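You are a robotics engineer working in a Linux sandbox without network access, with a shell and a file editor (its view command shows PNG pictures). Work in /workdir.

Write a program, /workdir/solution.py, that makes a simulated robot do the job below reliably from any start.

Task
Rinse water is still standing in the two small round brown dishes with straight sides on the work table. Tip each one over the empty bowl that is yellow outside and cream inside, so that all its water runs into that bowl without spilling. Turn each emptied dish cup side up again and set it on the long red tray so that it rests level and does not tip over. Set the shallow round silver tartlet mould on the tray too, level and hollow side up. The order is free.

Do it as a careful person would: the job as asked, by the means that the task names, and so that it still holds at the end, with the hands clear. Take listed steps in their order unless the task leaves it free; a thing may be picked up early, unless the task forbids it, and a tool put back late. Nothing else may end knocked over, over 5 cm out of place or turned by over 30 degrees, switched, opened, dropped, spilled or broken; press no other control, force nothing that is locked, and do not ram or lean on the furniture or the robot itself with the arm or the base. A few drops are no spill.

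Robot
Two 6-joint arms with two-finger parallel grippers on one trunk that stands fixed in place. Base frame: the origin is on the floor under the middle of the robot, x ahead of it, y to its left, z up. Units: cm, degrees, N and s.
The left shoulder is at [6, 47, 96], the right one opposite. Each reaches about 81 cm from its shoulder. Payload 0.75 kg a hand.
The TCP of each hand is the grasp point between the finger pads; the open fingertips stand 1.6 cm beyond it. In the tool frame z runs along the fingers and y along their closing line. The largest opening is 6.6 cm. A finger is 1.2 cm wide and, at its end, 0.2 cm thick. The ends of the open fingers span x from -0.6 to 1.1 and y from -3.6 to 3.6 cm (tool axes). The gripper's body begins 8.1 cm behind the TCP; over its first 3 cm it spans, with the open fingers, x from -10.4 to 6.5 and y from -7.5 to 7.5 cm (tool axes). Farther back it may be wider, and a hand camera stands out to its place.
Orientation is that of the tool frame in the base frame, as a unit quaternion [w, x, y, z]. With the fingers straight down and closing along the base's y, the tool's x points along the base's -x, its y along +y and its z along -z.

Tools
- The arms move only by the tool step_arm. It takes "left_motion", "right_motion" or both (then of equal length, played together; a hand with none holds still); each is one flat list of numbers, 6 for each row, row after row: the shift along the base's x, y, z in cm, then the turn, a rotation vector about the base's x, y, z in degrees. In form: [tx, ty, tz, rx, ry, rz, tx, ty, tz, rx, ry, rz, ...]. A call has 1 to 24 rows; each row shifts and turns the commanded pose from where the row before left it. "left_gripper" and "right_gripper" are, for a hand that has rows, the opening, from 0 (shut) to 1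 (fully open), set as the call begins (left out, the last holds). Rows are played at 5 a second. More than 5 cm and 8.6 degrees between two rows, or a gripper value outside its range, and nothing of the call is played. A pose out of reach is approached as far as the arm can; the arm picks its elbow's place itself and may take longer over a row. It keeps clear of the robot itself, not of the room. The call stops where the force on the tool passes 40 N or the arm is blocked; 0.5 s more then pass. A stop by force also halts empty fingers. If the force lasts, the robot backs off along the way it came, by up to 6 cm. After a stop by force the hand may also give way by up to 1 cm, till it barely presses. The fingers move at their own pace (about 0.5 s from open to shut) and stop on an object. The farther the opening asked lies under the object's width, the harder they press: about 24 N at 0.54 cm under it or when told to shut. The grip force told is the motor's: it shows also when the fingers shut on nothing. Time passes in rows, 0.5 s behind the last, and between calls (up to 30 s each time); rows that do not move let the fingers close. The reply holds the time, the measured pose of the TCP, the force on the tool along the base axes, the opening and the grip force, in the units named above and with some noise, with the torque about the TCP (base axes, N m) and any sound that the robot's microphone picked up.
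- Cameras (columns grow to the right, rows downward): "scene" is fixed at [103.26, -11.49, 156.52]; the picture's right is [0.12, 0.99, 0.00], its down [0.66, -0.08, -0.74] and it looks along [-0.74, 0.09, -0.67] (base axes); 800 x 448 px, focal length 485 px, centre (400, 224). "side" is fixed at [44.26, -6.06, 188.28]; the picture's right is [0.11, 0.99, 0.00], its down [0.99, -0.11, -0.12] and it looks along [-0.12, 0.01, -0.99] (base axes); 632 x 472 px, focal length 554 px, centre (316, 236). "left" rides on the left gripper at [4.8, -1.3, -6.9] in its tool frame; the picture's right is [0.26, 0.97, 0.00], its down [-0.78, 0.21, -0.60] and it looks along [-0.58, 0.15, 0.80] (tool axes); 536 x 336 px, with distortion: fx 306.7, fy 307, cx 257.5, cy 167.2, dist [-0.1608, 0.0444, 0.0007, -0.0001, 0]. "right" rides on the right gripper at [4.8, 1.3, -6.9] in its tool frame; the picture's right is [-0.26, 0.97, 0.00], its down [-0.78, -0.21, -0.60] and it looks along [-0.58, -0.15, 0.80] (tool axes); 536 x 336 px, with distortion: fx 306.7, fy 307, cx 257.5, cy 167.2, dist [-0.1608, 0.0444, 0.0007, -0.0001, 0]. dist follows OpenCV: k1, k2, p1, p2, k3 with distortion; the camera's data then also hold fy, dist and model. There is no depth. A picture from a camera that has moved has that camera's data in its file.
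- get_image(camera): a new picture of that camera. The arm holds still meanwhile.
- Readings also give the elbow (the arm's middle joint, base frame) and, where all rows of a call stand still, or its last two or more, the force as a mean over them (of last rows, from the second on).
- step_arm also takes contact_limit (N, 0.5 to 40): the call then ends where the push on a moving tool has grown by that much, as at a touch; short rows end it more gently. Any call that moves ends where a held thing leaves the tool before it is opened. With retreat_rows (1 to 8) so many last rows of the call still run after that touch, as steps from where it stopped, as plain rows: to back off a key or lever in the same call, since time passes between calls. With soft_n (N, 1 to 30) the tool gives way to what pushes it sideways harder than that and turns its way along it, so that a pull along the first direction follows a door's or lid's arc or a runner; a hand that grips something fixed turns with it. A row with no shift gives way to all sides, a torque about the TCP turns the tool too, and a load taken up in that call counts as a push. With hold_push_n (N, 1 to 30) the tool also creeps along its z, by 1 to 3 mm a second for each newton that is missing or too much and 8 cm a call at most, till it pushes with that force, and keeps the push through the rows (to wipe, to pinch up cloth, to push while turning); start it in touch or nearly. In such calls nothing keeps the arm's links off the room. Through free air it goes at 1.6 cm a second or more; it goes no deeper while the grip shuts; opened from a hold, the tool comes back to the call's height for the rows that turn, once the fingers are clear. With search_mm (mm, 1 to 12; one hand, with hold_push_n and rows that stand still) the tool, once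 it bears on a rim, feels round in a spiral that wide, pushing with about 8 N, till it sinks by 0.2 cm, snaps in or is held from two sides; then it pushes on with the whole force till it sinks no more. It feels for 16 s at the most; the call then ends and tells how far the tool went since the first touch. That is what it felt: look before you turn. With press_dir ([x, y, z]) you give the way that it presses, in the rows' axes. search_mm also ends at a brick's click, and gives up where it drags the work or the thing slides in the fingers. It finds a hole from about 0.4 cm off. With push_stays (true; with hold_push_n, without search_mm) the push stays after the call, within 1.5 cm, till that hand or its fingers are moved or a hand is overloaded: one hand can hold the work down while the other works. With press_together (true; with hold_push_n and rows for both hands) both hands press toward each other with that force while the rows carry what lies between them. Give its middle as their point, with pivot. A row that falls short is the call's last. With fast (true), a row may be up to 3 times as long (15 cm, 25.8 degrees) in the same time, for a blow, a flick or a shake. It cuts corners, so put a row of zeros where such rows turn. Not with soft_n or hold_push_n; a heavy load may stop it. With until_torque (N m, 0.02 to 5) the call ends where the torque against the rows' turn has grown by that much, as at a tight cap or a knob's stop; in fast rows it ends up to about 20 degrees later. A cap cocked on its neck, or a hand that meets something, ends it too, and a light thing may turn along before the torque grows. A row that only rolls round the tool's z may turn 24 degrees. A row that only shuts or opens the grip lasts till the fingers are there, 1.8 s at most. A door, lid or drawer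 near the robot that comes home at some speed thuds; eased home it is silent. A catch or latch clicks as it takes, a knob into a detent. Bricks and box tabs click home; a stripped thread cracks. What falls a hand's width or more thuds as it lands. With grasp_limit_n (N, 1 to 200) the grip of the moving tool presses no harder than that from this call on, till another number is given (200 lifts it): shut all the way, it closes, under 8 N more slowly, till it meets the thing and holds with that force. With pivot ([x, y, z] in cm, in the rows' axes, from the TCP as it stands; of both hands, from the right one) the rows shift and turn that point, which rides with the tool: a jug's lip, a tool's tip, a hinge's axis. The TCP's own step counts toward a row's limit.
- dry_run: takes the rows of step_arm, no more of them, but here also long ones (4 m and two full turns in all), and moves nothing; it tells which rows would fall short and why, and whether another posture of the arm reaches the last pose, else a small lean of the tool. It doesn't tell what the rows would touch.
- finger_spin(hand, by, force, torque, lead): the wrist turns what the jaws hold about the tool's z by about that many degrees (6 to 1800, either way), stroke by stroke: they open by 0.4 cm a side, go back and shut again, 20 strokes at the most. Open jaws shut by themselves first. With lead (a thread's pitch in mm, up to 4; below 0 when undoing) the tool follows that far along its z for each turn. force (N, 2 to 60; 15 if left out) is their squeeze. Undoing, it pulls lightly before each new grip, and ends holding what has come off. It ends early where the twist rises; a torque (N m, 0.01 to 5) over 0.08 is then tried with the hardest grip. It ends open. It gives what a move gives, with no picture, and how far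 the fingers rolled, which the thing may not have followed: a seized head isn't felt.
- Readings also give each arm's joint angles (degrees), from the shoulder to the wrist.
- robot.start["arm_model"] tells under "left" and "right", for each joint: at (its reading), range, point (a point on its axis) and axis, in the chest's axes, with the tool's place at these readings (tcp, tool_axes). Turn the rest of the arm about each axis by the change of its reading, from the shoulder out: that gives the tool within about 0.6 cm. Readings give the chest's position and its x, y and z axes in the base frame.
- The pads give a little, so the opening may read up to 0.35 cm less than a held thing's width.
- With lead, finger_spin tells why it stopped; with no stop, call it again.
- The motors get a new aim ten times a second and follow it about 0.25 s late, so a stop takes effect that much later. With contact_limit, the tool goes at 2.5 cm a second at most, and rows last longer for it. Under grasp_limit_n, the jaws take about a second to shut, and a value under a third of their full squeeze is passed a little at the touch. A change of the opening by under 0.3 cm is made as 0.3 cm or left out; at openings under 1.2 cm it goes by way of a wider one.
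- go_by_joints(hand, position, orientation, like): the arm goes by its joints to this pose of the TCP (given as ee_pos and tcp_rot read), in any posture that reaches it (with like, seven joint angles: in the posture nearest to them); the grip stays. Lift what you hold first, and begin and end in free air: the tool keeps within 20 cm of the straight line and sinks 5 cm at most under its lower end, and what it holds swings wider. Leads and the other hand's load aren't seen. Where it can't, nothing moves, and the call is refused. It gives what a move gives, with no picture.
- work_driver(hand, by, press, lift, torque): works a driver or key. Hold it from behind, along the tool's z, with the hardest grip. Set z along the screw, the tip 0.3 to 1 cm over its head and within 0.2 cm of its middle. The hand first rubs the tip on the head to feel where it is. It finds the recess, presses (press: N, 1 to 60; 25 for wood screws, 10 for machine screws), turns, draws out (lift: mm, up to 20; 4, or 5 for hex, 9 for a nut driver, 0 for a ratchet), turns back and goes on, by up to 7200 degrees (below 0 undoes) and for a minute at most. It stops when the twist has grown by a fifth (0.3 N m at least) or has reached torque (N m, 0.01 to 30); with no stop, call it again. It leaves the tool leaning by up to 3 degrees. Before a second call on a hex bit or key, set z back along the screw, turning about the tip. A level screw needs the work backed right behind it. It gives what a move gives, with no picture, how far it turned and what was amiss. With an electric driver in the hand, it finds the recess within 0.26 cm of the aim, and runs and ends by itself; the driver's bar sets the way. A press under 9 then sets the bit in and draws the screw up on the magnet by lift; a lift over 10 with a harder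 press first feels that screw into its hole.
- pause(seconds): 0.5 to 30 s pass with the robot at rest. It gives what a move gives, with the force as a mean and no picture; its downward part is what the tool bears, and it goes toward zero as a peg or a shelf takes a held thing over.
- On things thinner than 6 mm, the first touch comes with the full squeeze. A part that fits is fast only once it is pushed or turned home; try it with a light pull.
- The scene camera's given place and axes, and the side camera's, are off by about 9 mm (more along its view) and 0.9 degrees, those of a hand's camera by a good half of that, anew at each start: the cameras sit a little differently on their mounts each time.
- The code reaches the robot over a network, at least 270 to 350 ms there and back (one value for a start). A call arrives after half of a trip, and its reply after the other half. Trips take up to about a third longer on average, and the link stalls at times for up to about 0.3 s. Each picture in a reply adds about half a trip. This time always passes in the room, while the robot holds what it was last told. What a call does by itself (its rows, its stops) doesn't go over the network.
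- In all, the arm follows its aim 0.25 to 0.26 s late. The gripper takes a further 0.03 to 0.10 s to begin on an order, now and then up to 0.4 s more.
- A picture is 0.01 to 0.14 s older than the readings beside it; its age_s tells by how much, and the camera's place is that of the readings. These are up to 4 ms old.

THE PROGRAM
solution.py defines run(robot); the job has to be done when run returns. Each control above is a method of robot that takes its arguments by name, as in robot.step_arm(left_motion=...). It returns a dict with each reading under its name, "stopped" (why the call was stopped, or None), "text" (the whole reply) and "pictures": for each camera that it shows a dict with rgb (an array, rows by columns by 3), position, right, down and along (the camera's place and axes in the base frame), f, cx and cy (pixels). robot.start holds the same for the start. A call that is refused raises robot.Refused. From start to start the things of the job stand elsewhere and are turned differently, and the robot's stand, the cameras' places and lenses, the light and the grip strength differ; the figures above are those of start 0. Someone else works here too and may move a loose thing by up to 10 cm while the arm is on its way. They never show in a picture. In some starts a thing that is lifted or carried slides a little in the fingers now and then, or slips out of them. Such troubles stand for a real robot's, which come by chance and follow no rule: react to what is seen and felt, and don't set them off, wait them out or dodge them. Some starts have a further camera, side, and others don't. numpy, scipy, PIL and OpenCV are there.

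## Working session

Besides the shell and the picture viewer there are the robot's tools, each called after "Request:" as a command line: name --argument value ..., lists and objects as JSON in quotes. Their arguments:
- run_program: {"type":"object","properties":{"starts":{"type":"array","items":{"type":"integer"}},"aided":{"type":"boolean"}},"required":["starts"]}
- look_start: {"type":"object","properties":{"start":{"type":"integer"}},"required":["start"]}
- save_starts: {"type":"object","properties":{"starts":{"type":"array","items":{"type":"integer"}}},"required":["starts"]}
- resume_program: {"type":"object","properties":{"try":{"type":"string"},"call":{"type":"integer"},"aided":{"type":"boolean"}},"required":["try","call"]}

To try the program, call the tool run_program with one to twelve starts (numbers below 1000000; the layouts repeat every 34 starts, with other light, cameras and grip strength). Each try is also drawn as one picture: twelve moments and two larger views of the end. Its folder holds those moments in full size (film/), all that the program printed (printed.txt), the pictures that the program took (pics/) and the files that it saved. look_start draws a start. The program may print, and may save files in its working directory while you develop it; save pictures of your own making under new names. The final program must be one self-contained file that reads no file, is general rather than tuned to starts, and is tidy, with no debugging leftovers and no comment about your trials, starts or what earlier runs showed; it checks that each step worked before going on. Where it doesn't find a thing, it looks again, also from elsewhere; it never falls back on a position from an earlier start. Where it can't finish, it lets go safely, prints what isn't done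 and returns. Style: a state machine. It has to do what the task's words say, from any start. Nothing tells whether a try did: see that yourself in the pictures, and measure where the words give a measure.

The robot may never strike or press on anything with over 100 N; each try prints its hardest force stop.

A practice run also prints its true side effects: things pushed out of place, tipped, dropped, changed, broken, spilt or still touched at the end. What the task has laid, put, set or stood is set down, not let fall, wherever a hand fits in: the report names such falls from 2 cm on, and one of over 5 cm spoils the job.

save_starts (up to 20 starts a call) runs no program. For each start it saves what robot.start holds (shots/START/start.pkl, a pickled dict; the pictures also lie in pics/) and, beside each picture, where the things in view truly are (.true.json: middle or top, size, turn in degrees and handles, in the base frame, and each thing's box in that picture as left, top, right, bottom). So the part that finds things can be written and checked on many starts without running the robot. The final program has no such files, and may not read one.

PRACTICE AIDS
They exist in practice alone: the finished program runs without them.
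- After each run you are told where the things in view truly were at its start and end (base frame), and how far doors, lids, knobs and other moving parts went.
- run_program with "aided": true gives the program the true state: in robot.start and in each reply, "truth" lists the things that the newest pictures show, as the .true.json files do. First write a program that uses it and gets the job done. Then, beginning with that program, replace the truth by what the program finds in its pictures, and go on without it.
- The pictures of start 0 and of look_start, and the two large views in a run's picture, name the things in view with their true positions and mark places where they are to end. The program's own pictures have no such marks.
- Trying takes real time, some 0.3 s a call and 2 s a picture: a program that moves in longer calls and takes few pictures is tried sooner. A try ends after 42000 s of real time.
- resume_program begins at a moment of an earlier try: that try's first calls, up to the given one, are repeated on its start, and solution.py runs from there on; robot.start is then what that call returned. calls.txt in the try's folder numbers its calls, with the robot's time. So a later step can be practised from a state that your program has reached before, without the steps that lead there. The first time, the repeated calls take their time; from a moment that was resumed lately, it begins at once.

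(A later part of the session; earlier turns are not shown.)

```bash
cd /workdir && mkdir -p dev view && cat > dev/mont.py <<'EOF'
import sys, pickle, numpy as np, cv2
def mont(ims, cols, w):
    out=[]
    for im in ims:
        h=int(im.shape[0]*w/im.shape[1]); out.append(cv2.resize(im,(w,h),interpolation=cv2.INTER_AREA if w<im.shape[1] else cv2.INTER_CUBIC))
    H=max(o.shape[0] for o in out)
    rows=(len(out)+cols-1)//cols
    M=np.zeros((rows*H,cols*w,3),np.uint8)
    for i,o in enumerate(out):
        M[(i//cols)*H:(i//cols)*H+o.shape[0],(i%cols)*w:(i%cols+1)*w]=o
    return M
if __name__=='__main__':
    cam=sys.argv[1]; ids=[int(a) for a in sys.argv[3:]]
    ims=[]
    for i in ids:
        s=pickle.load(open(f'shots/{i}/start.pkl','rb'))
        im=s['pictures'][cam]['rgb'].copy()
        cv2.putText(im,str(i),(5,30),0,1,(0,255,0),2)
        ims.append(im)
    cv2.imwrite(sys.argv[2],mont(ims,3,640)[...,::-1])
EOF
python3 dev/mont.py scene view/a.jpg 1 2 3 5 7 9 11 15 19 23 33 39; python3 dev/mont.py side view/b.jpg 1 2 3 5 7 9 11 20 39
```

```text
(no output)
```

View /workdir/view/a.jpg

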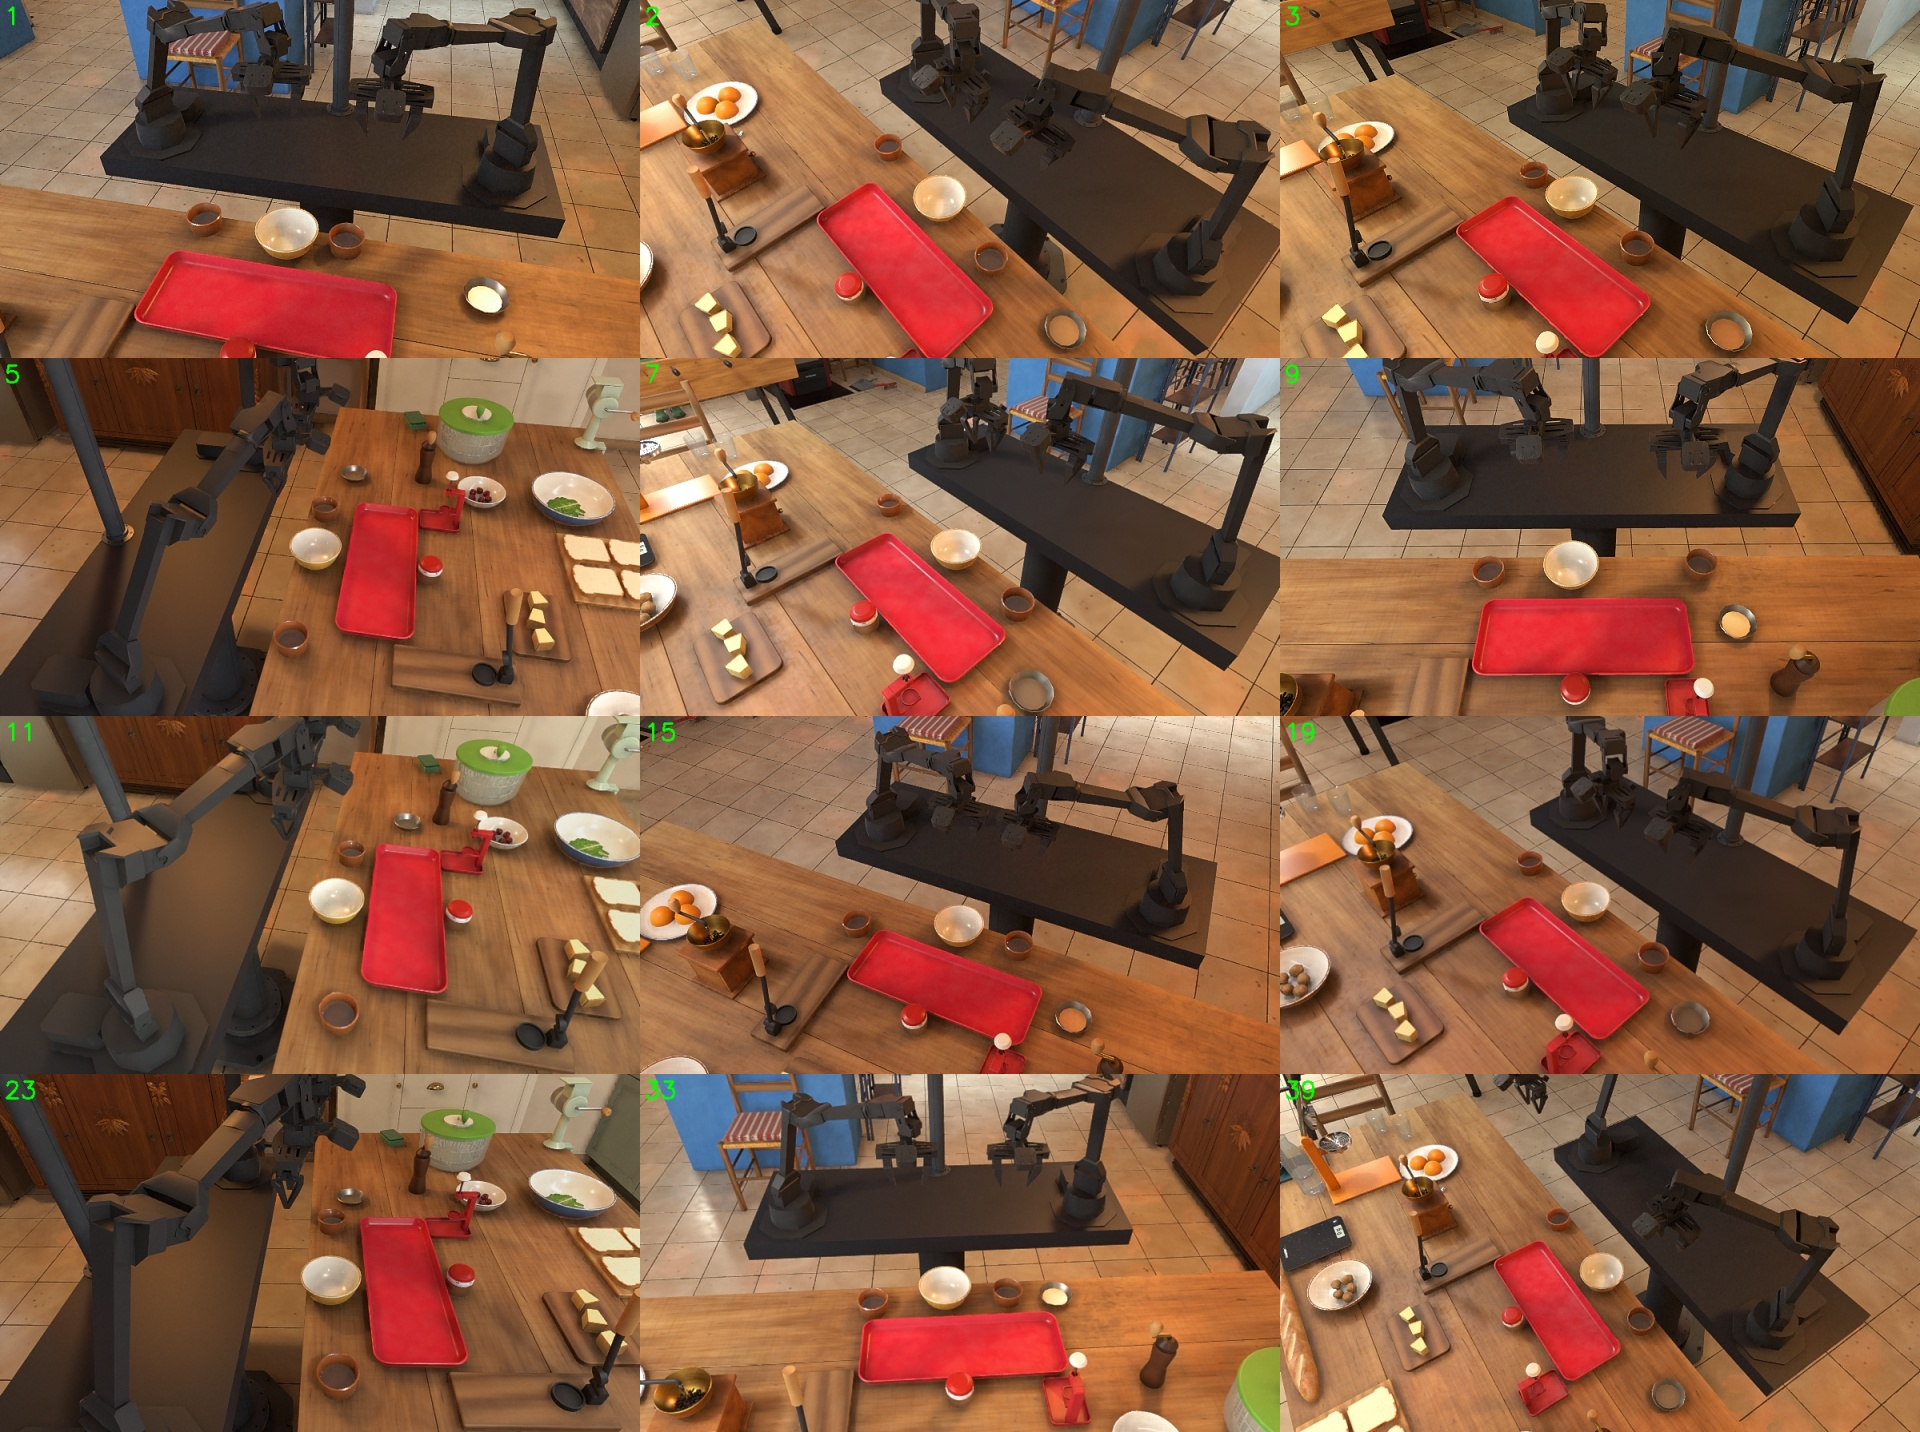

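View /workdir/view/b.jpg

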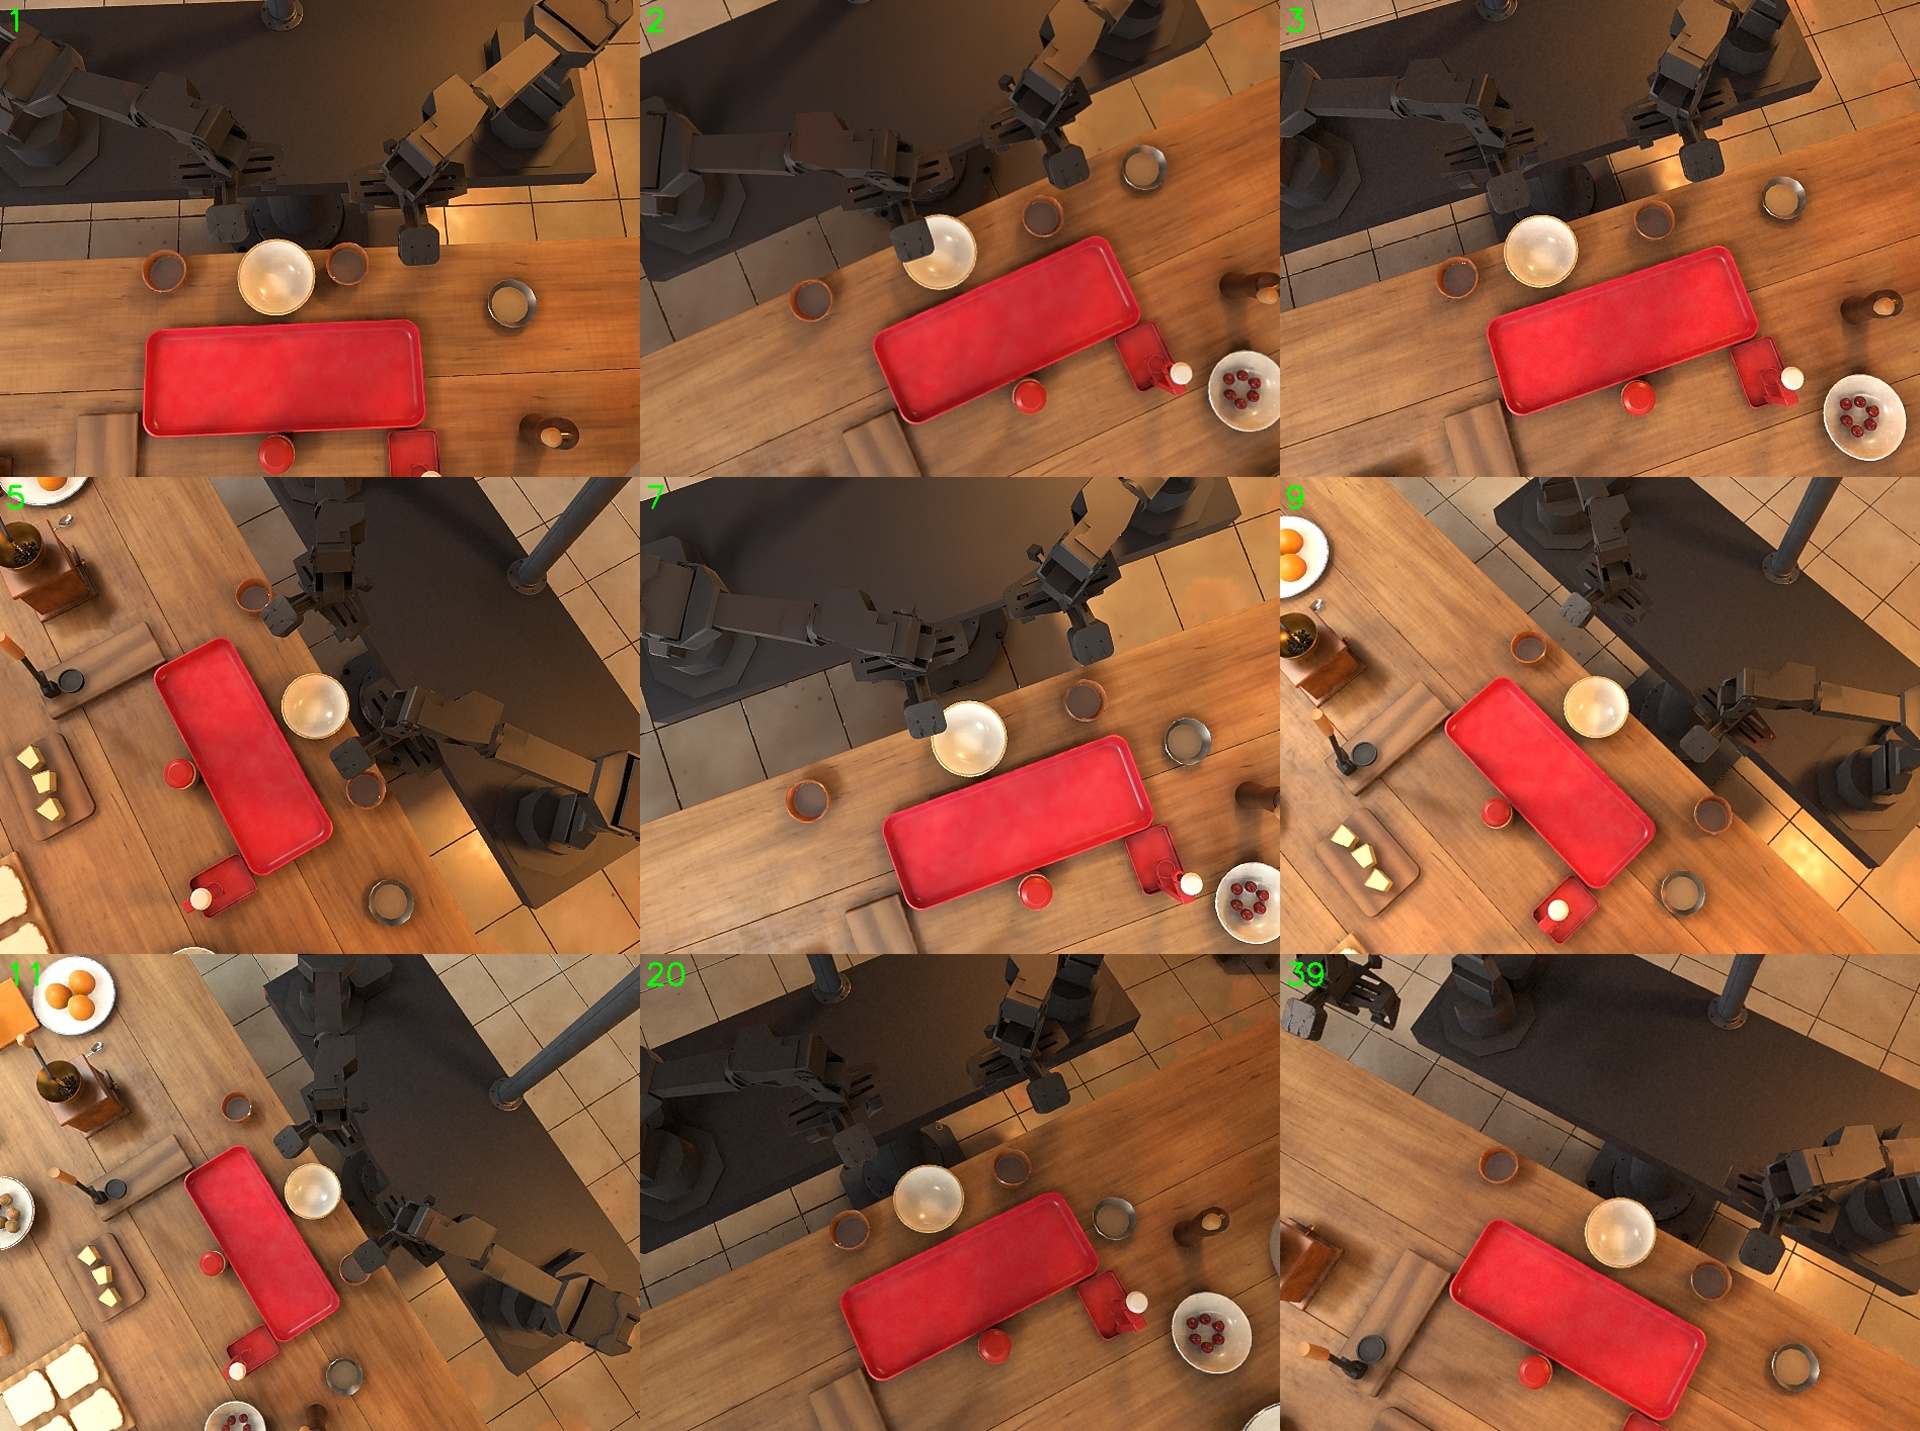

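```bash
cd /workdir && cat > dev/crops.py <<'EOF'
import sys, pickle, json, numpy as np, cv2
sys.path.insert(0,'dev')
from mont import mont
name=sys.argv[1]; ims=[]
for i in [int(a) for a in sys.argv[3:]]:
    s=pickle.load(open(f'shots/{i}/start.pkl','rb'))
    for cam in ['scene','left','side']:
        t=json.load(open(f'shots/{i}/pics/000_{cam}.true.json'))['things']
        for th in t:
            if th['name'].startswith(name):
                l,tp,r,b=th['box']; c=((l+r)//2,(tp+b)//2); h=int(max(r-l,b-tp)*0.7)
                im=cv2.getRectSubPix(s['pictures'][cam]['rgb'],(2*h,2*h),c)
                ims.append(im);break
cv2.imwrite(sys.argv[2],mont(ims,6,280)[...,::-1])
EOF
python3 dev/crops.py ramekin view/a.jpg 0 1 3 5 9 13 22 23; python3 dev/crops.py tartlet view/b.jpg 0 1 3 5 9 13 22 23
```

```text
(no output)
```

View /workdir/view/a.jpg

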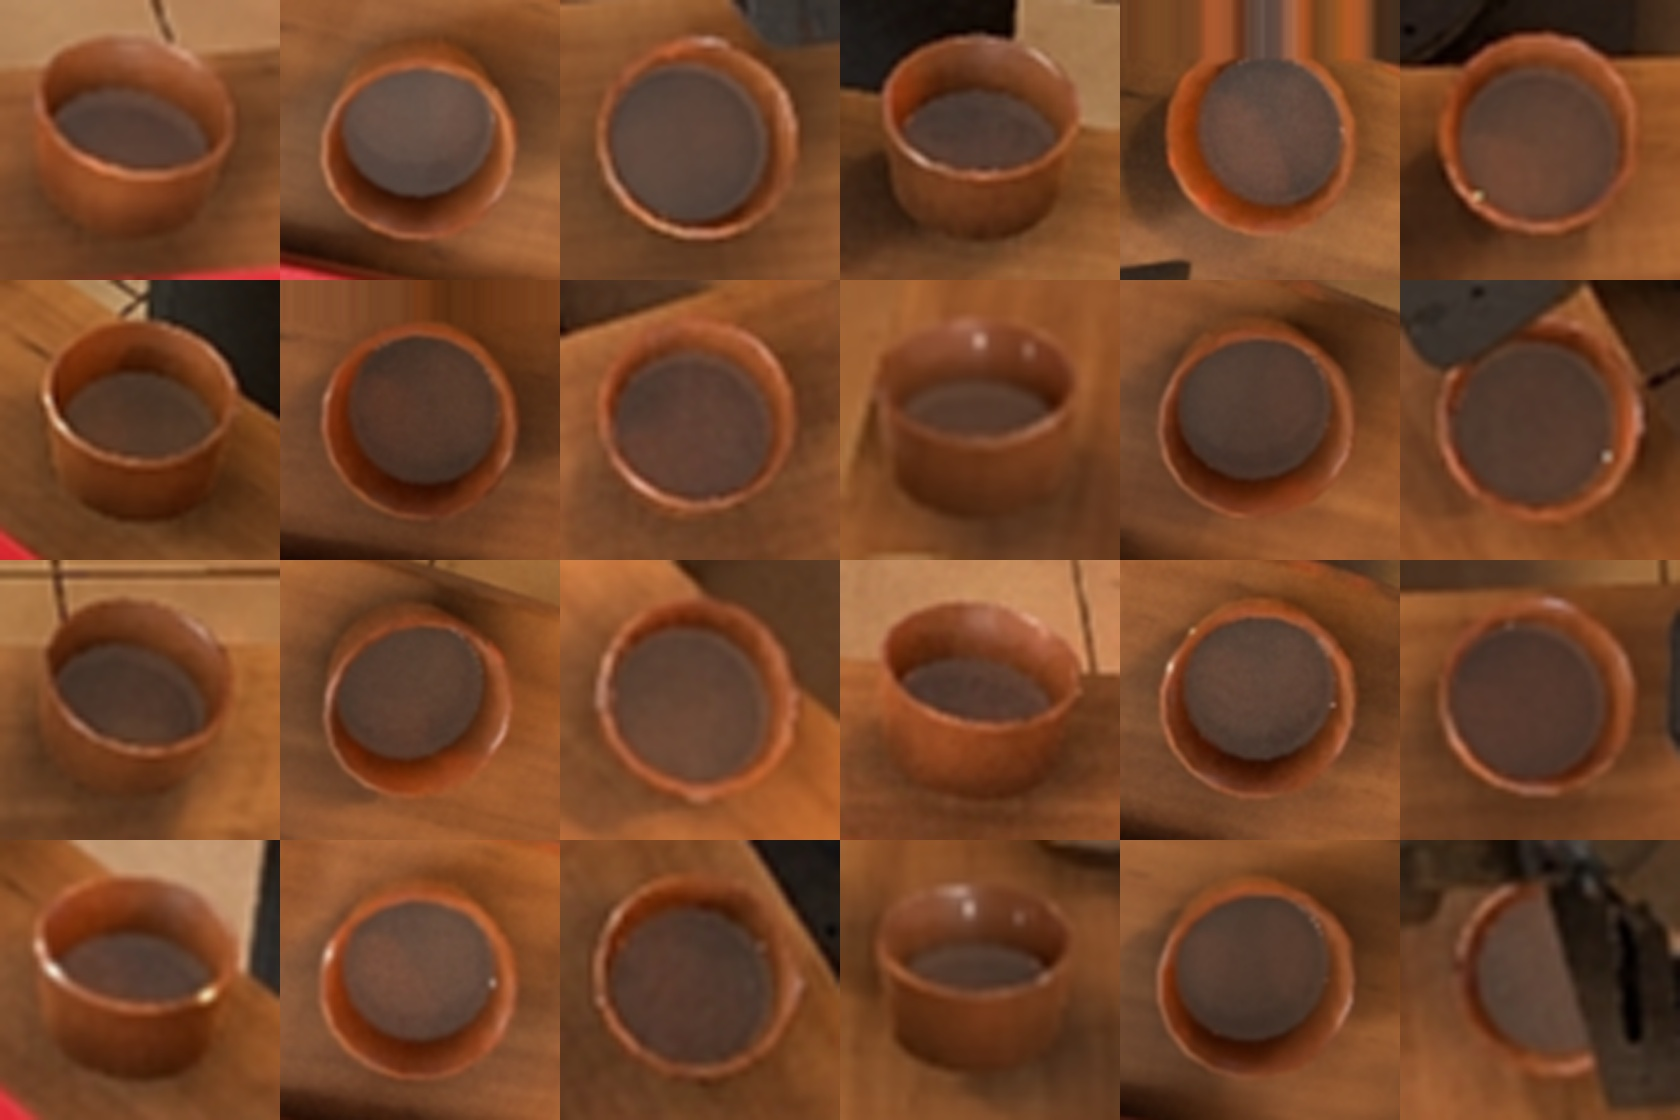

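View /workdir/view/b.jpg

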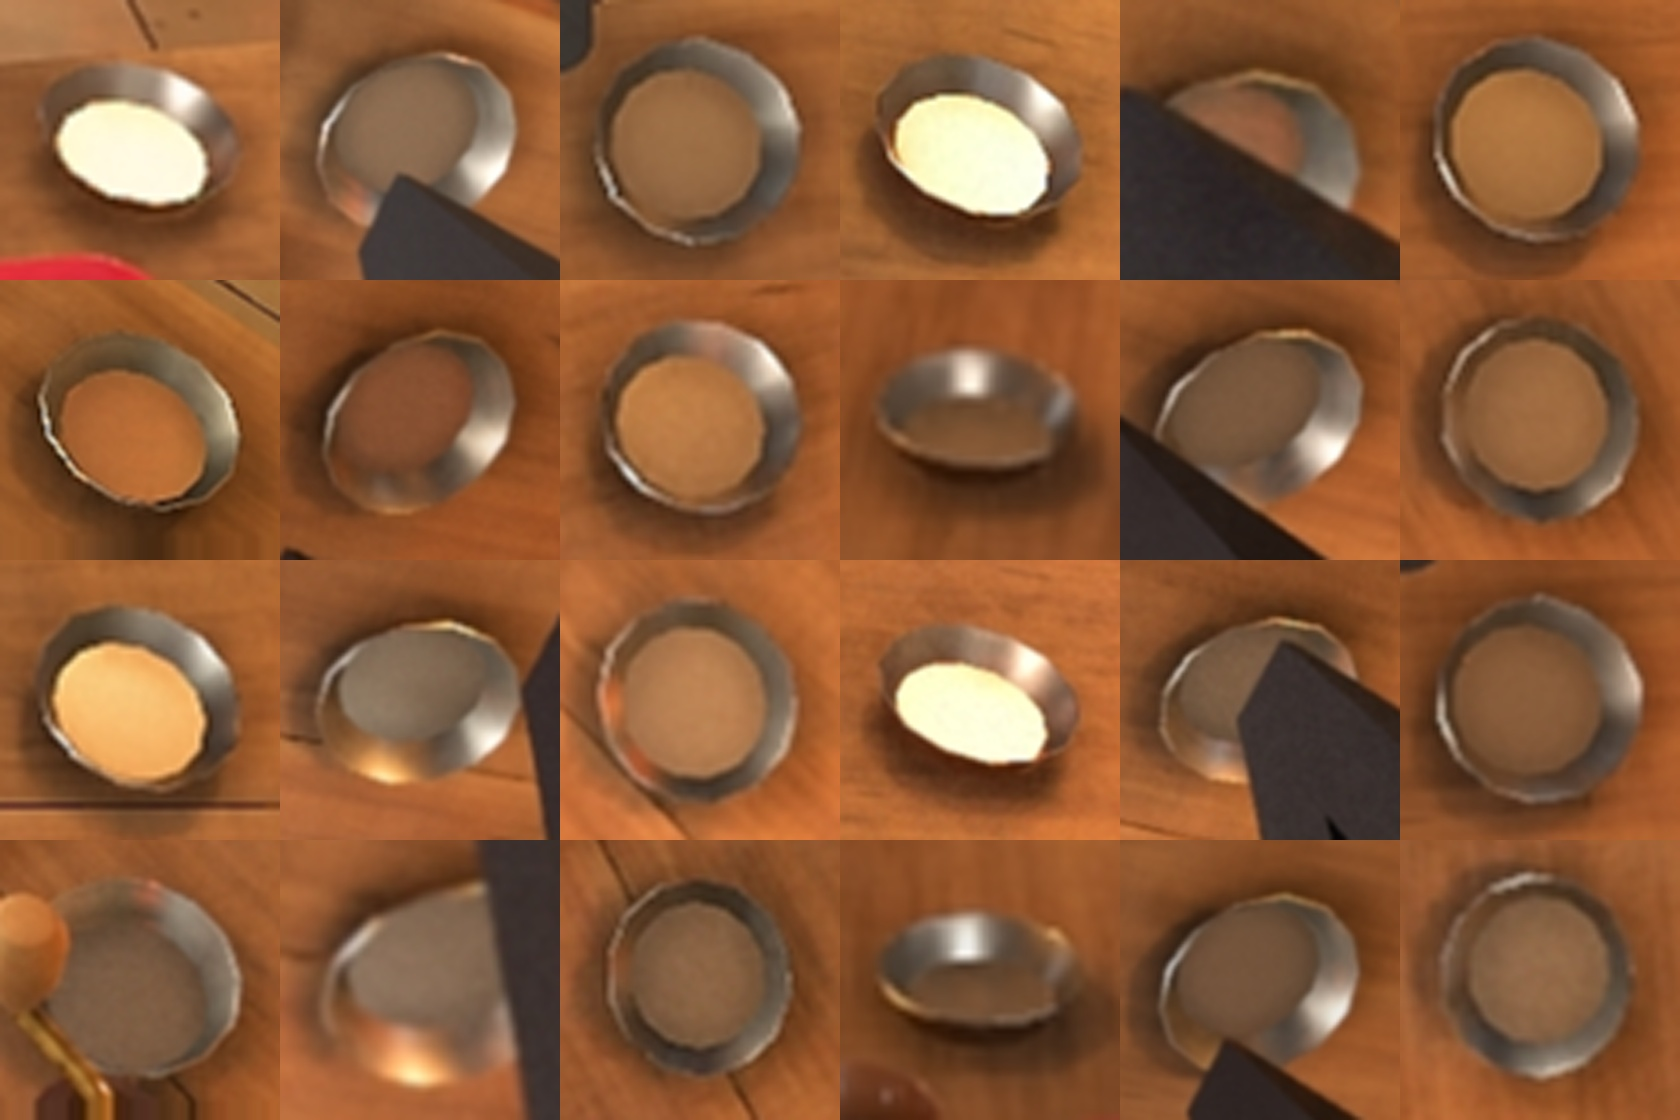

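```bash
cd /workdir && cat > dev/base.py <<'EOF'
import pickle
import numpy as np
import cv2
from scipy.spatial.transform import Rotation as Rot

UP = np.array([0., 0., 1.])
def unit(v):
    v = np.asarray(v, float); return v / np.linalg.norm(v)
def turn(axis, deg):
    return Rot.from_rotvec(unit(axis) * np.radians(deg)).as_matrix()
def heading(deg):
    return np.array([np.cos(np.radians(deg)), np.sin(np.radians(deg)), 0.])
def rotvec(R):
    return np.degrees(Rot.from_matrix(R).as_rotvec())
def qmat(q):
    return Rot.from_quat([q[1], q[2], q[3], q[0]]).as_matrix()

class Log:
    def __init__(s, robot):
        s.r = robot; s.log = [('start', {}, robot.start, '')]; s.start = robot.start; s.tag=''; s.last=robot.start
        s.Refused = robot.Refused
    def __getattr__(s, n):
        f = getattr(s.r, n)
        def g(**k):
            out = f(**k); s.log.append((n, k, out, s.tag))
            if 'left_ee_pos' in out: s.last=out
            return out
        return g
    def save(s):
        pickle.dump(s.log, open('log.pkl', 'wb'))

class Arm:
    def __init__(s, robot, side):
        s.r = robot; s.side = side
        s.read(robot.start); s.cp = s.p.copy(); s.cR = s.R.copy()
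        s.sh = np.array([6., 47. if side == 'left' else -47., 96.])
    def read(s, o):
        s.o = o
        s.p = np.array(o[s.side + '_ee_pos']); s.R = qmat(o[s.side + '_tcp_rot'])
        s.gap = o[s.side + '_finger_gap']; s.F = np.array(o[s.side + '_wrist_force'])
    def report(s, tag):
        print(f"{tag:10s} t={s.o['t']:.1f} cmd {s.cp.round(2)} dp {(s.p-s.cp).round(2)} dR {rotvec(s.R@s.cR.T).round(1)} F {s.F} gap {s.gap} gf {s.o[s.side+'_finger_force']} q {s.o[s.side+'_joint angles']} {s.o['stopped']}")
    def path(s, poses, step=2.5, dstep=5., grip=None, hold=0, tag='', **kw):
        rows = []
        p, R = s.cp, s.cR
        for p1, R1 in poses:
            rv = rotvec(R1 @ R.T); d = p1 - p
            n = int(max(1, np.ceil(np.linalg.norm(d) / step), np.ceil(np.linalg.norm(rv) / dstep)))
            rows += [np.r_[d, rv] / n] * n
            p, R = p1, R1
        rows += [np.zeros(6)] * hold
        s.r.tag = tag
        for i in range(0, len(rows), 24):
            a = {s.side + '_motion': [float(x) for x in np.ravel(rows[i:i + 24])]}
            if grip is not None: a[s.side + '_gripper'] = grip
            o = s.r.step_arm(**a, **kw); s.read(o)
            if o['stopped']: break
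        s.cp, s.cR = p.copy(), R.copy()
        s.report(tag)
        return o
    def go(s, p, R=None, **kw):
        return s.path([(np.array(p, float), s.cR if R is None else R)], **kw)
    def pic(s, tag, cams=None):
        s.r.tag = tag
        for c in cams or [s.side]:
            o = s.r.get_image(camera=c)
        return o

def tool_R(yaw, lean):
    out = heading(yaw)
    z = -np.cos(np.radians(lean)) * UP + np.sin(np.radians(lean)) * out
    y = np.cross(UP, out)
    return np.column_stack([np.cross(y, z), y, z])
EOF
cat > dev/exp1.py <<'EOF'
def job(robot):
    T = robot.start['truth']
    T = T['things'] if isinstance(T, dict) else T
    get = lambda n: [np.array(t['centre']) for t in T if t['name'].startswith(n)]
    print(str(robot.start['truth'])[:600])
    L, Rt = Arm(robot, 'left'), Arm(robot, 'right')
    Rt.go([30, -42, 108], tool_R(10, 10), tag='parkR', step=4)
    print(Rt.o['text']); print(list(Rt.o['pictures']))
    dish = max(get('ramekin'), key=lambda c: c[1]); bowl = get('yellow')[0]; tray = get('serving')[0]
    A = L
    yaw = np.degrees(np.arctan2(*(dish - A.sh)[1::-1]))
    a = 30; side = -1
    R = tool_R(yaw, a); er = side * R[:, 1]
    rim = np.array([dish[0], dish[1], 84.2])
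    g = rim + 3.8 * er - 1.0 * UP
    hov = g - 9 * R[:, 2] - 3 * heading(yaw)
    A.go(hov + 3 * UP, R, tag='hover0'); A.pic('hover0', ['left', 'scene'])
    A.go(hov, R, grip=0.0, hold=3, tag='hover shut'); A.pic('shut')
    A.go(hov, R, grip=0.25, hold=3, tag='hover .25'); A.pic('.25')
    A.go(hov, R, grip=0.5, hold=3, tag='hover .5'); A.pic('.5')
    A.go(g + 5 * UP, R, tag='above'); A.pic('above')
    off = A.p - A.cp
    A.go(g - off, R, step=1, tag='down'); A.pic('down', ['left', 'scene', 'side'])
    A.go(A.cp, R, grip=0, hold=5, tag='shut'); A.pic('gripped', ['left', 'scene'])
    A.go(A.cp + 9 * UP, R, step=1, tag='lift'); A.pic('lifted', ['left', 'scene'])
    print(A.o['text'])
    lipT = R.T @ (rim - 4.0 * er - g)
    yaw2 = np.degrees(np.arctan2(*(bowl - A.sh)[1::-1]))
    R0 = tool_R(yaw2, a); d = -side * R0[:, 1]; ax = np.cross(UP, d)
    def pose(th):
        Rr = turn(ax, th) @ R0 if th else R0
        lip = np.array([bowl[0], bowl[1], 86.1]) + UP * np.interp(th, [0, 45, 90, 115], [7.5, 4.5, 4, 4.5]) - d * 1.0
        return lip - Rr @ lipT, Rr
    A.go(*pose(0), step=1.5, dstep=3, tag='overbowl'); A.pic('overbowl', ['left', 'scene', 'side'])
    for t0, t1 in [(0, 25), (25, 45), (45, 65), (65, 85), (85, 100), (100, 115)]:
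        A.path([pose(t) for t in np.arange(t0 + 2.5, t1 + .1, 2.5)], tag=f'tilt{t1}'); o = A.pic(f'tilt{t1}', ['left', 'scene'])
        print([t for t in o.get('truth', []) if isinstance(t, dict) and t['name'][:3] in ('ram', 'yel')])
    A.path([pose(t) for t in np.arange(110, -1, -5)], tag='back'); A.pic('back', ['left', 'scene', 'side'])
    spot = np.array([tray[0] - 1, tray[1] + 5, 80.7 + 4.2])
    yaw3 = np.degrees(np.arctan2(*(spot - A.sh)[1::-1]))
    R3 = tool_R(yaw3, a); g3 = spot + 3.8 * side * R3[:, 1] - 1.0 * UP
    A.go([g3[0], g3[1], A.cp[2]], R3, tag='overtray')
    A.go(g3 + 3 * UP, R3, step=1.5, tag='low'); A.pic('low', ['left', 'scene'])
    for i in range(9):
        A.go(A.cp - 0.5 * UP, R3, hold=2, tag='sink')
    A.pic('set', ['left', 'scene'])
    A.go(A.cp, R3, grip=0.4, hold=3, tag='open'); A.pic('open')
    A.go(A.cp + 10 * UP, R3, step=1.5, tag='up'); A.pic('up', ['left', 'scene', 'side'])

def run(robot):
    r = Log(robot)
    try: job(r)
    finally: r.save()
EOF
cat dev/base.py dev/exp1.py > solution.py
```

```text
(no output)
```

Request:
run_program --starts '[0]' --aided true

```text
start 0: the program ran to its end; ended at 85 s after 70 calls; force stops 0; side effects: none; picture: runs/003_start0/film.png
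truly, at the start (base frame, cm): ramekin middle [36.7, 16.4, 82.1], turned 91.0 degrees; yellow prep bowl middle [36.0, 0.0, 83.1], turned 90.0 degrees; serving tray middle [54.0, 3.5, 81.4], turned -180.0 degrees; ramekin middle [43.9, -30.7, 82.1], turned -96.0 degrees; tartlet mould middle [36.9, 31.3, 81.0], turned -76.0 degrees
truly, at the end (base frame, cm): ramekin middle [51.6, 7.5, 82.5], turned 73.0 degrees; yellow prep bowl middle [36.0, 0.0, 83.1], turned 90.0 degrees; serving tray middle [54.1, 3.4, 81.4], turned -180.0 degrees; ramekin middle [43.9, -30.7, 82.1], turned -96.0 degrees; tartlet mould middle [36.9, 31.3, 81.0], turned -76.0 degrees; dial middle [67.0, 2.0, 84.8], turned to 0.0 degrees (shut 0.0, open 355.0); kitchen timer middle [67.0, 2.0, 81.7], turned -90.0 degrees; cherry stoner plunger middle [71.0, 26.0, 96.8], slid to -0.0 (shut 0.0, open 3.4); cherry stoner middle [70.0, 26.0, 86.2], turned -90.0 degrees; nutcracker middle [72.8, -28.0, 82.5], turned -90.0 degrees; pepper mill crank middle [65.0, 46.6, 95.5], turned to -0.0 degrees (shut 0.0, open 360.0)
truly, parts that move: dial turns from 0 (shut) to 355 (open) degrees: 0 at the start, 0 to 0 on the way, 0 at the end; cherry stoner plunger slides from 0 (shut) to 34 (open) mm: -0 at the start, -0 to -0 on the way, -0 at the end; pepper mill crank turns from 0 (shut) to 360 (open) degrees: -0 at the start, -0 to -0 on the way, -0 at the end
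z': [80.0, 86.1]}, {'name': 'ramekin', 'centre': [43.9, -30.7, 82.1], 'size': [8.2, 8.2, 4.2], 'yaw': -96.0, 'tilt': 0, 'foot_top_z': [80.0, 84.2]}]
back       t=58.0 cmd [28.58 -4.73 92.6 ] dp [-0.3   0.57 -1.03] dR [0.5 1.5 0.1] F [-3.5 10.5 -5.4] gap 0.7 gf 24.0 q [67.9, 25.9, 0.0, 86.2, -6.5, 39.6, 14.7] None
overtray   t=62.3 cmd [50.59  5.56 92.6 ] dp [-0.6   0.31 -0.34] dR [-0.1  1.2 -0.5] F [-17.3  15.6  -4.3] gap 0.7 gf 24.2 q [43.4, 33.7, 0.0, 71.7, -1.4, 45.5, 4.5] None
low        t=63.9 cmd [50.59  5.56 86.9 ] dp [-0.41  0.13  0.23] dR [-0.5  0.9 -0.6] F [ 4.3 -3.9  6.2] gap 0.7 gf 24.6 q [43.4, 37.5, 0.0, 75.4, -1.3, 37.6, 4.5] None
sink       t=66.3 cmd [50.59  5.56 86.4 ] dp [-0.44  0.19  0.12] dR [-0.5  1.  -0.6] F [ 4.7 -3.9  4.3] gap 0.7 gf 24.1 q [43.3, 38.0, 0.0, 75.8, -1.4, 36.8, 4.5] None
sink       t=67.7 cmd [50.59  5.56 85.9 ] dp [-0.39  0.13  0.24] dR [-0.5  0.9 -0.6] F [ 2.9 -3.1  5.7] gap 0.7 gf 23.9 q [43.3, 38.3, 0.0, 75.9, -1.4, 36.2, 4.5] None
sink       t=69.1 cmd [50.59  5.56 85.4 ] dp [-0.39  0.15  0.23] dR [-0.5  1.  -0.5] F [ 3.9 -2.6  5.2] gap 0.7 gf 23.9 q [43.3, 38.8, 0.0, 76.1, -1.5, 35.5, 4.7] None
sink       t=70.6 cmd [50.59  5.56 84.9 ] dp [-0.41  0.16  0.26] dR [-0.5  1.  -0.5] F [ 4.2 -2.9  4.1] gap 0.7 gf 24.5 q [43.3, 39.2, 0.0, 76.4, -1.5, 34.9, 4.7] None
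sink       t=72.0 cmd [50.59  5.56 84.4 ] dp [-0.35  0.14  0.25] dR [-0.4  0.9 -0.5] F [ 1.8 -2.2  4.6] gap 0.7 gf 24.5 q [43.3, 39.7, 0.0, 76.5, -1.5, 34.3, 4.7] None
sink       t=73.5 cmd [50.59  5.56 83.9 ] dp [-0.39  0.18  0.23] dR [-0.5  1.  -0.5] F [ 4.  -3.3  4.9] gap 0.7 gf 23.8 q [43.3, 40.1, 0.0, 76.8, -1.6, 33.5, 4.8] None
sink       t=74.9 cmd [50.59  5.56 83.4 ] dp [-0.31  0.1   0.62] dR [-0.8  0.6 -0.5] F [ 0.8 -2.4  8.7] gap 0.7 gf 24.1 q [43.3, 40.3, 0.0, 76.9, -1.6, 32.9, 4.8] None
sink       t=76.4 cmd [50.59  5.56 82.9 ] dp [-0.19 -0.04  1.17] dR [-1.1  0.3 -0.6] F [ 0.2 -0.9 10.3] gap 0.7 gf 24.2 q [43.3, 40.3, 0.0, 76.9, -1.6, 32.2, 4.8] None
sink       t=77.8 cmd [50.59  5.56 82.4 ] dp [-0.06 -0.12  1.67] dR [-1.4 -0.2 -0.6] F [ 3.  -4.8 14.8] gap 0.7 gf 24.1 q [43.3, 40.4, 0.0, 77.0, -1.7, 31.5, 4.8] None
open       t=80.8 cmd [50.59  5.56 82.4 ] dp [-0.2  -0.    0.73] dR [-1.   0.2 -0.5] F [ 4.6 -5.   6.2] gap 2.6 gf 0.1 q [43.3, 41.1, 0.0, 77.4, -1.8, 31.0, 5.0] None
up         t=83.5 cmd [50.59  5.56 92.4 ] dp [-0.62  0.48 -2.64] dR [ 1.1  2.7 -0.1] F [-2.8  1.6 -9.4] gap 2.6 gf 0.1 q [43.3, 35.9, 0.0, 72.2, -1.3, 44.8, 4.7] None
```

```bash
cd /workdir && ls runs/003_start0 runs/003_start0/pics | head -30; grep -v "^\[{" runs/003_start0/printed.txt | cut -c1-210 | head -62 | grep -v "^right_\|^chest"
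```

```text
runs/003_start0:
calls.txt
film
film.png
log.pkl
pics
printed.txt
solution.py

runs/003_start0/pics:
000_left.json
000_left.png
000_right.json
000_right.png
000_scene.json
000_scene.png
000_side.json
000_side.png
004_left.json
004_left.png
005_scene.json
005_scene.png
007_left.json
007_left.png
009_left.json
009_left.png
012_left.json
012_left.png
014_left.json
014_left.png
parkR      t=2.5 cmd [ 30. -42. 108.] dp [-0.01  0.15  0.36] dR [ 0.7  0.7 -0. ] F [10.5  2.8  8.2] gap 6.6 gf 0.1 q [11.6, -27.5, 0.0, 112.3, 0.5, 85.8, 1.7] None
t: 2.5
left_ee_pos: [26.2, 12.5, 110.64]
left_tcp_rot: [-0.004, 0.0, 1.0, 0.003]
left_wrist_force: [0.8, -2.3, 2.4]
left_ft_torque: [0.08, 0.0, 0.03]
left_finger_gap: 6.6
left_finger_force: 0.1
left_joint angles: [59.5, 9.4, 0.0, 69.1, 0.3, 102.1, 59.6]
left_elbow: [11.49, 37.69, 124.6]
right joints allow a turn about the tool's z of: [170.0, -170.0]
[]
hover0     t=5.6 cmd [28.71 19.   93.99] dp [-0.32  0.14 -0.08] dR [ 0.5  1.3 -0.2] F [  7.1 -11.8  -0.5] gap 6.6 gf 0.0 q [53.1, -10.6, 0.0, 131.0, -6.4, 31.4, 12.8] None
hover shut t=8.3 cmd [28.71 19.   90.99] dp [-0.23  0.12  0.72] dR [-0.6  0.4 -0.3] F [ 0.8 -2.   7.4] gap 0.0 gf 17.5 q [52.9, -8.4, 0.0, 134.2, -8.0, 24.4, 14.2] None
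hover .25  t=10.6 cmd [28.71 19.   90.99] dp [-0.24  0.15  0.61] dR [-0.7  0.3 -0.5] F [ 1.5 -3.6  6.4] gap 1.61 gf 0.1 q [52.9, -8.4, 0.0, 134.6, -8.0, 23.9, 14.1] None
hover .5   t=12.8 cmd [28.71 19.   90.99] dp [-0.21  0.26  0.55] dR [-0.6  0.4 -0.5] F [ 1.3 -0.1  3.4] gap 3.3 gf 0.0 q [52.7, -8.4, 0.0, 134.6, -7.6, 23.9, 13.6] None
above      t=15.0 cmd [34.02 13.71 88.2 ] dp [-0.67  0.64  0.12] dR [ 0.1  0.9 -0.6] F [-9.6  9.7  2.4] gap 3.3 gf 0.0 q [51.1, 7.5, 0.0, 122.3, -6.3, 21.1, 11.0] None
down       t=17.5 cmd [34.68 13.07 83.08] dp [-0.43  0.39  0.45] dR [-0.2  0.7 -0.6] F [-4.6  4.3  5.3] gap 3.3 gf 0.0 q [50.9, 15.9, 0.0, 122.2, -10.0, 12.5, 14.6] None
shut       t=21.1 cmd [34.68 13.07 83.08] dp [-0.3   0.38  0.41] dR [-0.5  0.6 -0.2] F [-4.6  2.8  7.2] gap 0.75 gf 24.2 q [50.7, 16.0, 0.0, 122.2, -10.0, 12.2, 15.0] None
lift       t=24.7 cmd [34.68 13.07 92.08] dp [-0.5   0.71 -1.45] dR [ 1.3  2.3 -0.2] F [ -0.1   1.5 -12.2] gap 0.75 gf 23.6 q [50.7, 6.8, 0.0, 117.1, -4.4, 28.7, 9.2] None
t: 24.7
left_ee_pos: [34.18, 13.78, 90.63]
left_tcp_rot: [0.217, 0.371, 0.898, -0.096]
left_wrist_force: [-0.1, 1.5, -12.2]
left_ft_torque: [-0.33, -0.22, -0.04]
left_finger_gap: 0.75
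left_finger_force: 23.6
left_joint angles: [50.7, 6.8, 0.0, 117.1, -4.4, 28.7, 9.2]
left_elbow: [12.0, 39.7, 125.09]
left joints allow a turn about the tool's z of: [180.0, -160.0]
overbowl   t=29.0 cmd [28.58 -4.73 92.6 ] dp [-0.16  0.67 -0.38] dR [ 0.3  1.2 -0.1] F [-6.8 18.5 -2.7] gap 0.75 gf 23.8 q [67.9, 25.3, 0.0, 86.1, -6.8, 40.0, 14.6] None
tilt25     t=33.2 cmd [28.84 -4.57 94.32] dp [-0.25  0.16 -1.22] dR [ 0.8  1.  -0.3] F [  5.  -10.   -3.1] gap 0.75 gf 23.8 q [58.9, 25.4, 0.0, 87.4, 33.7, 40.7, -12.4] None
tilt45     t=36.5 cmd [29.91 -3.89 95.41] dp [-0.2   0.15  0.22] dR [-0.4  0.2  0. ] F [-1.3 -1.7  2.8] gap 0.75 gf 24.4 q [51.2, 26.0, 0.0, 88.8, 61.1, 49.6, -29.1] None
tilt65     t=39.9 cmd [31.61 -2.8  97.02] dp [-0.36  0.25 -0.13] dR [0.5 0.7 0.4] F [-9.8  8.2  0.8] gap 0.73 gf 24.5 q [44.7, 30.3, 0.0, 88.8, 79.1, 62.9, -34.9] None
tilt85     t=43.2 cmd [33.74 -1.44 97.84] dp [-0.49  0.22 -0.32] dR [0.8 0.7 0.5] F [-14.2  10.3   2. ] gap 0.7 gf 23.9 q [40.0, 37.0, 0.0, 87.9, 93.6, 76.7, -36.4] None
tilt100    t=46.2 cmd [35.47 -0.34 98.16] dp [-0.5   0.15 -0.25] dR [0.7 1.  0.5] F [-15.8  10.3   4.5] gap 0.7 gf 24.1 q [38.0, 42.7, 0.0, 86.7, 103.9, 86.5, -34.5] None
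tilt115    t=49.2 cmd [37.17  0.75 98.09] dp [-0.52  0.01 -0.2 ] dR [0.9 1.2 0.4] F [-13.8   9.    4.9] gap 0.7 gf 24.0 q [37.4, 48.5, 0.0, 85.2, 114.3, 95.3, -30.4] None
back       t=58.0 cmd [28.58 -4.73 92.6 ] dp [-0.3   0.57 -1.03] dR [0.5 1.5 0.1] F [-3.5 10.5 -5.4] gap 0.7 gf 24.0 q [67.9, 25.9, 0.0, 86.2, -6.5, 39.6, 14.7] None
overtray   t=62.3 cmd [50.59  5.56 92.6 ] dp [-0.6   0.31 -0.34] dR [-0.1  1.2 -0.5] F [-17.3  15.6  -4.3] gap 0.7 gf 24.2 q [43.4, 33.7, 0.0, 71.7, -1.4, 45.5, 4.5] None
low        t=63.9 cmd [50.59  5.56 86.9 ] dp [-0.41  0.13  0.23] dR [-0.5  0.9 -0.6] F [ 4.3 -3.9  6.2] gap 0.7 gf 24.6 q [43.4, 37.5, 0.0, 75.4, -1.3, 37.6, 4.5] None
sink       t=66.3 cmd [50.59  5.56 86.4 ] dp [-0.44  0.19  0.12] dR [-0.5  1.  -0.6] F [ 4.7 -3.9  4.3] gap 0.7 gf 24.1 q [43.3, 38.0, 0.0, 75.8, -1.4, 36.8, 4.5] None
sink       t=67.7 cmd [50.59  5.56 85.9 ] dp [-0.39  0.13  0.24] dR [-0.5  0.9 -0.6] F [ 2.9 -3.1  5.7] gap 0.7 gf 23.9 q [43.3, 38.3, 0.0, 75.9, -1.4, 36.2, 4.5] None
```

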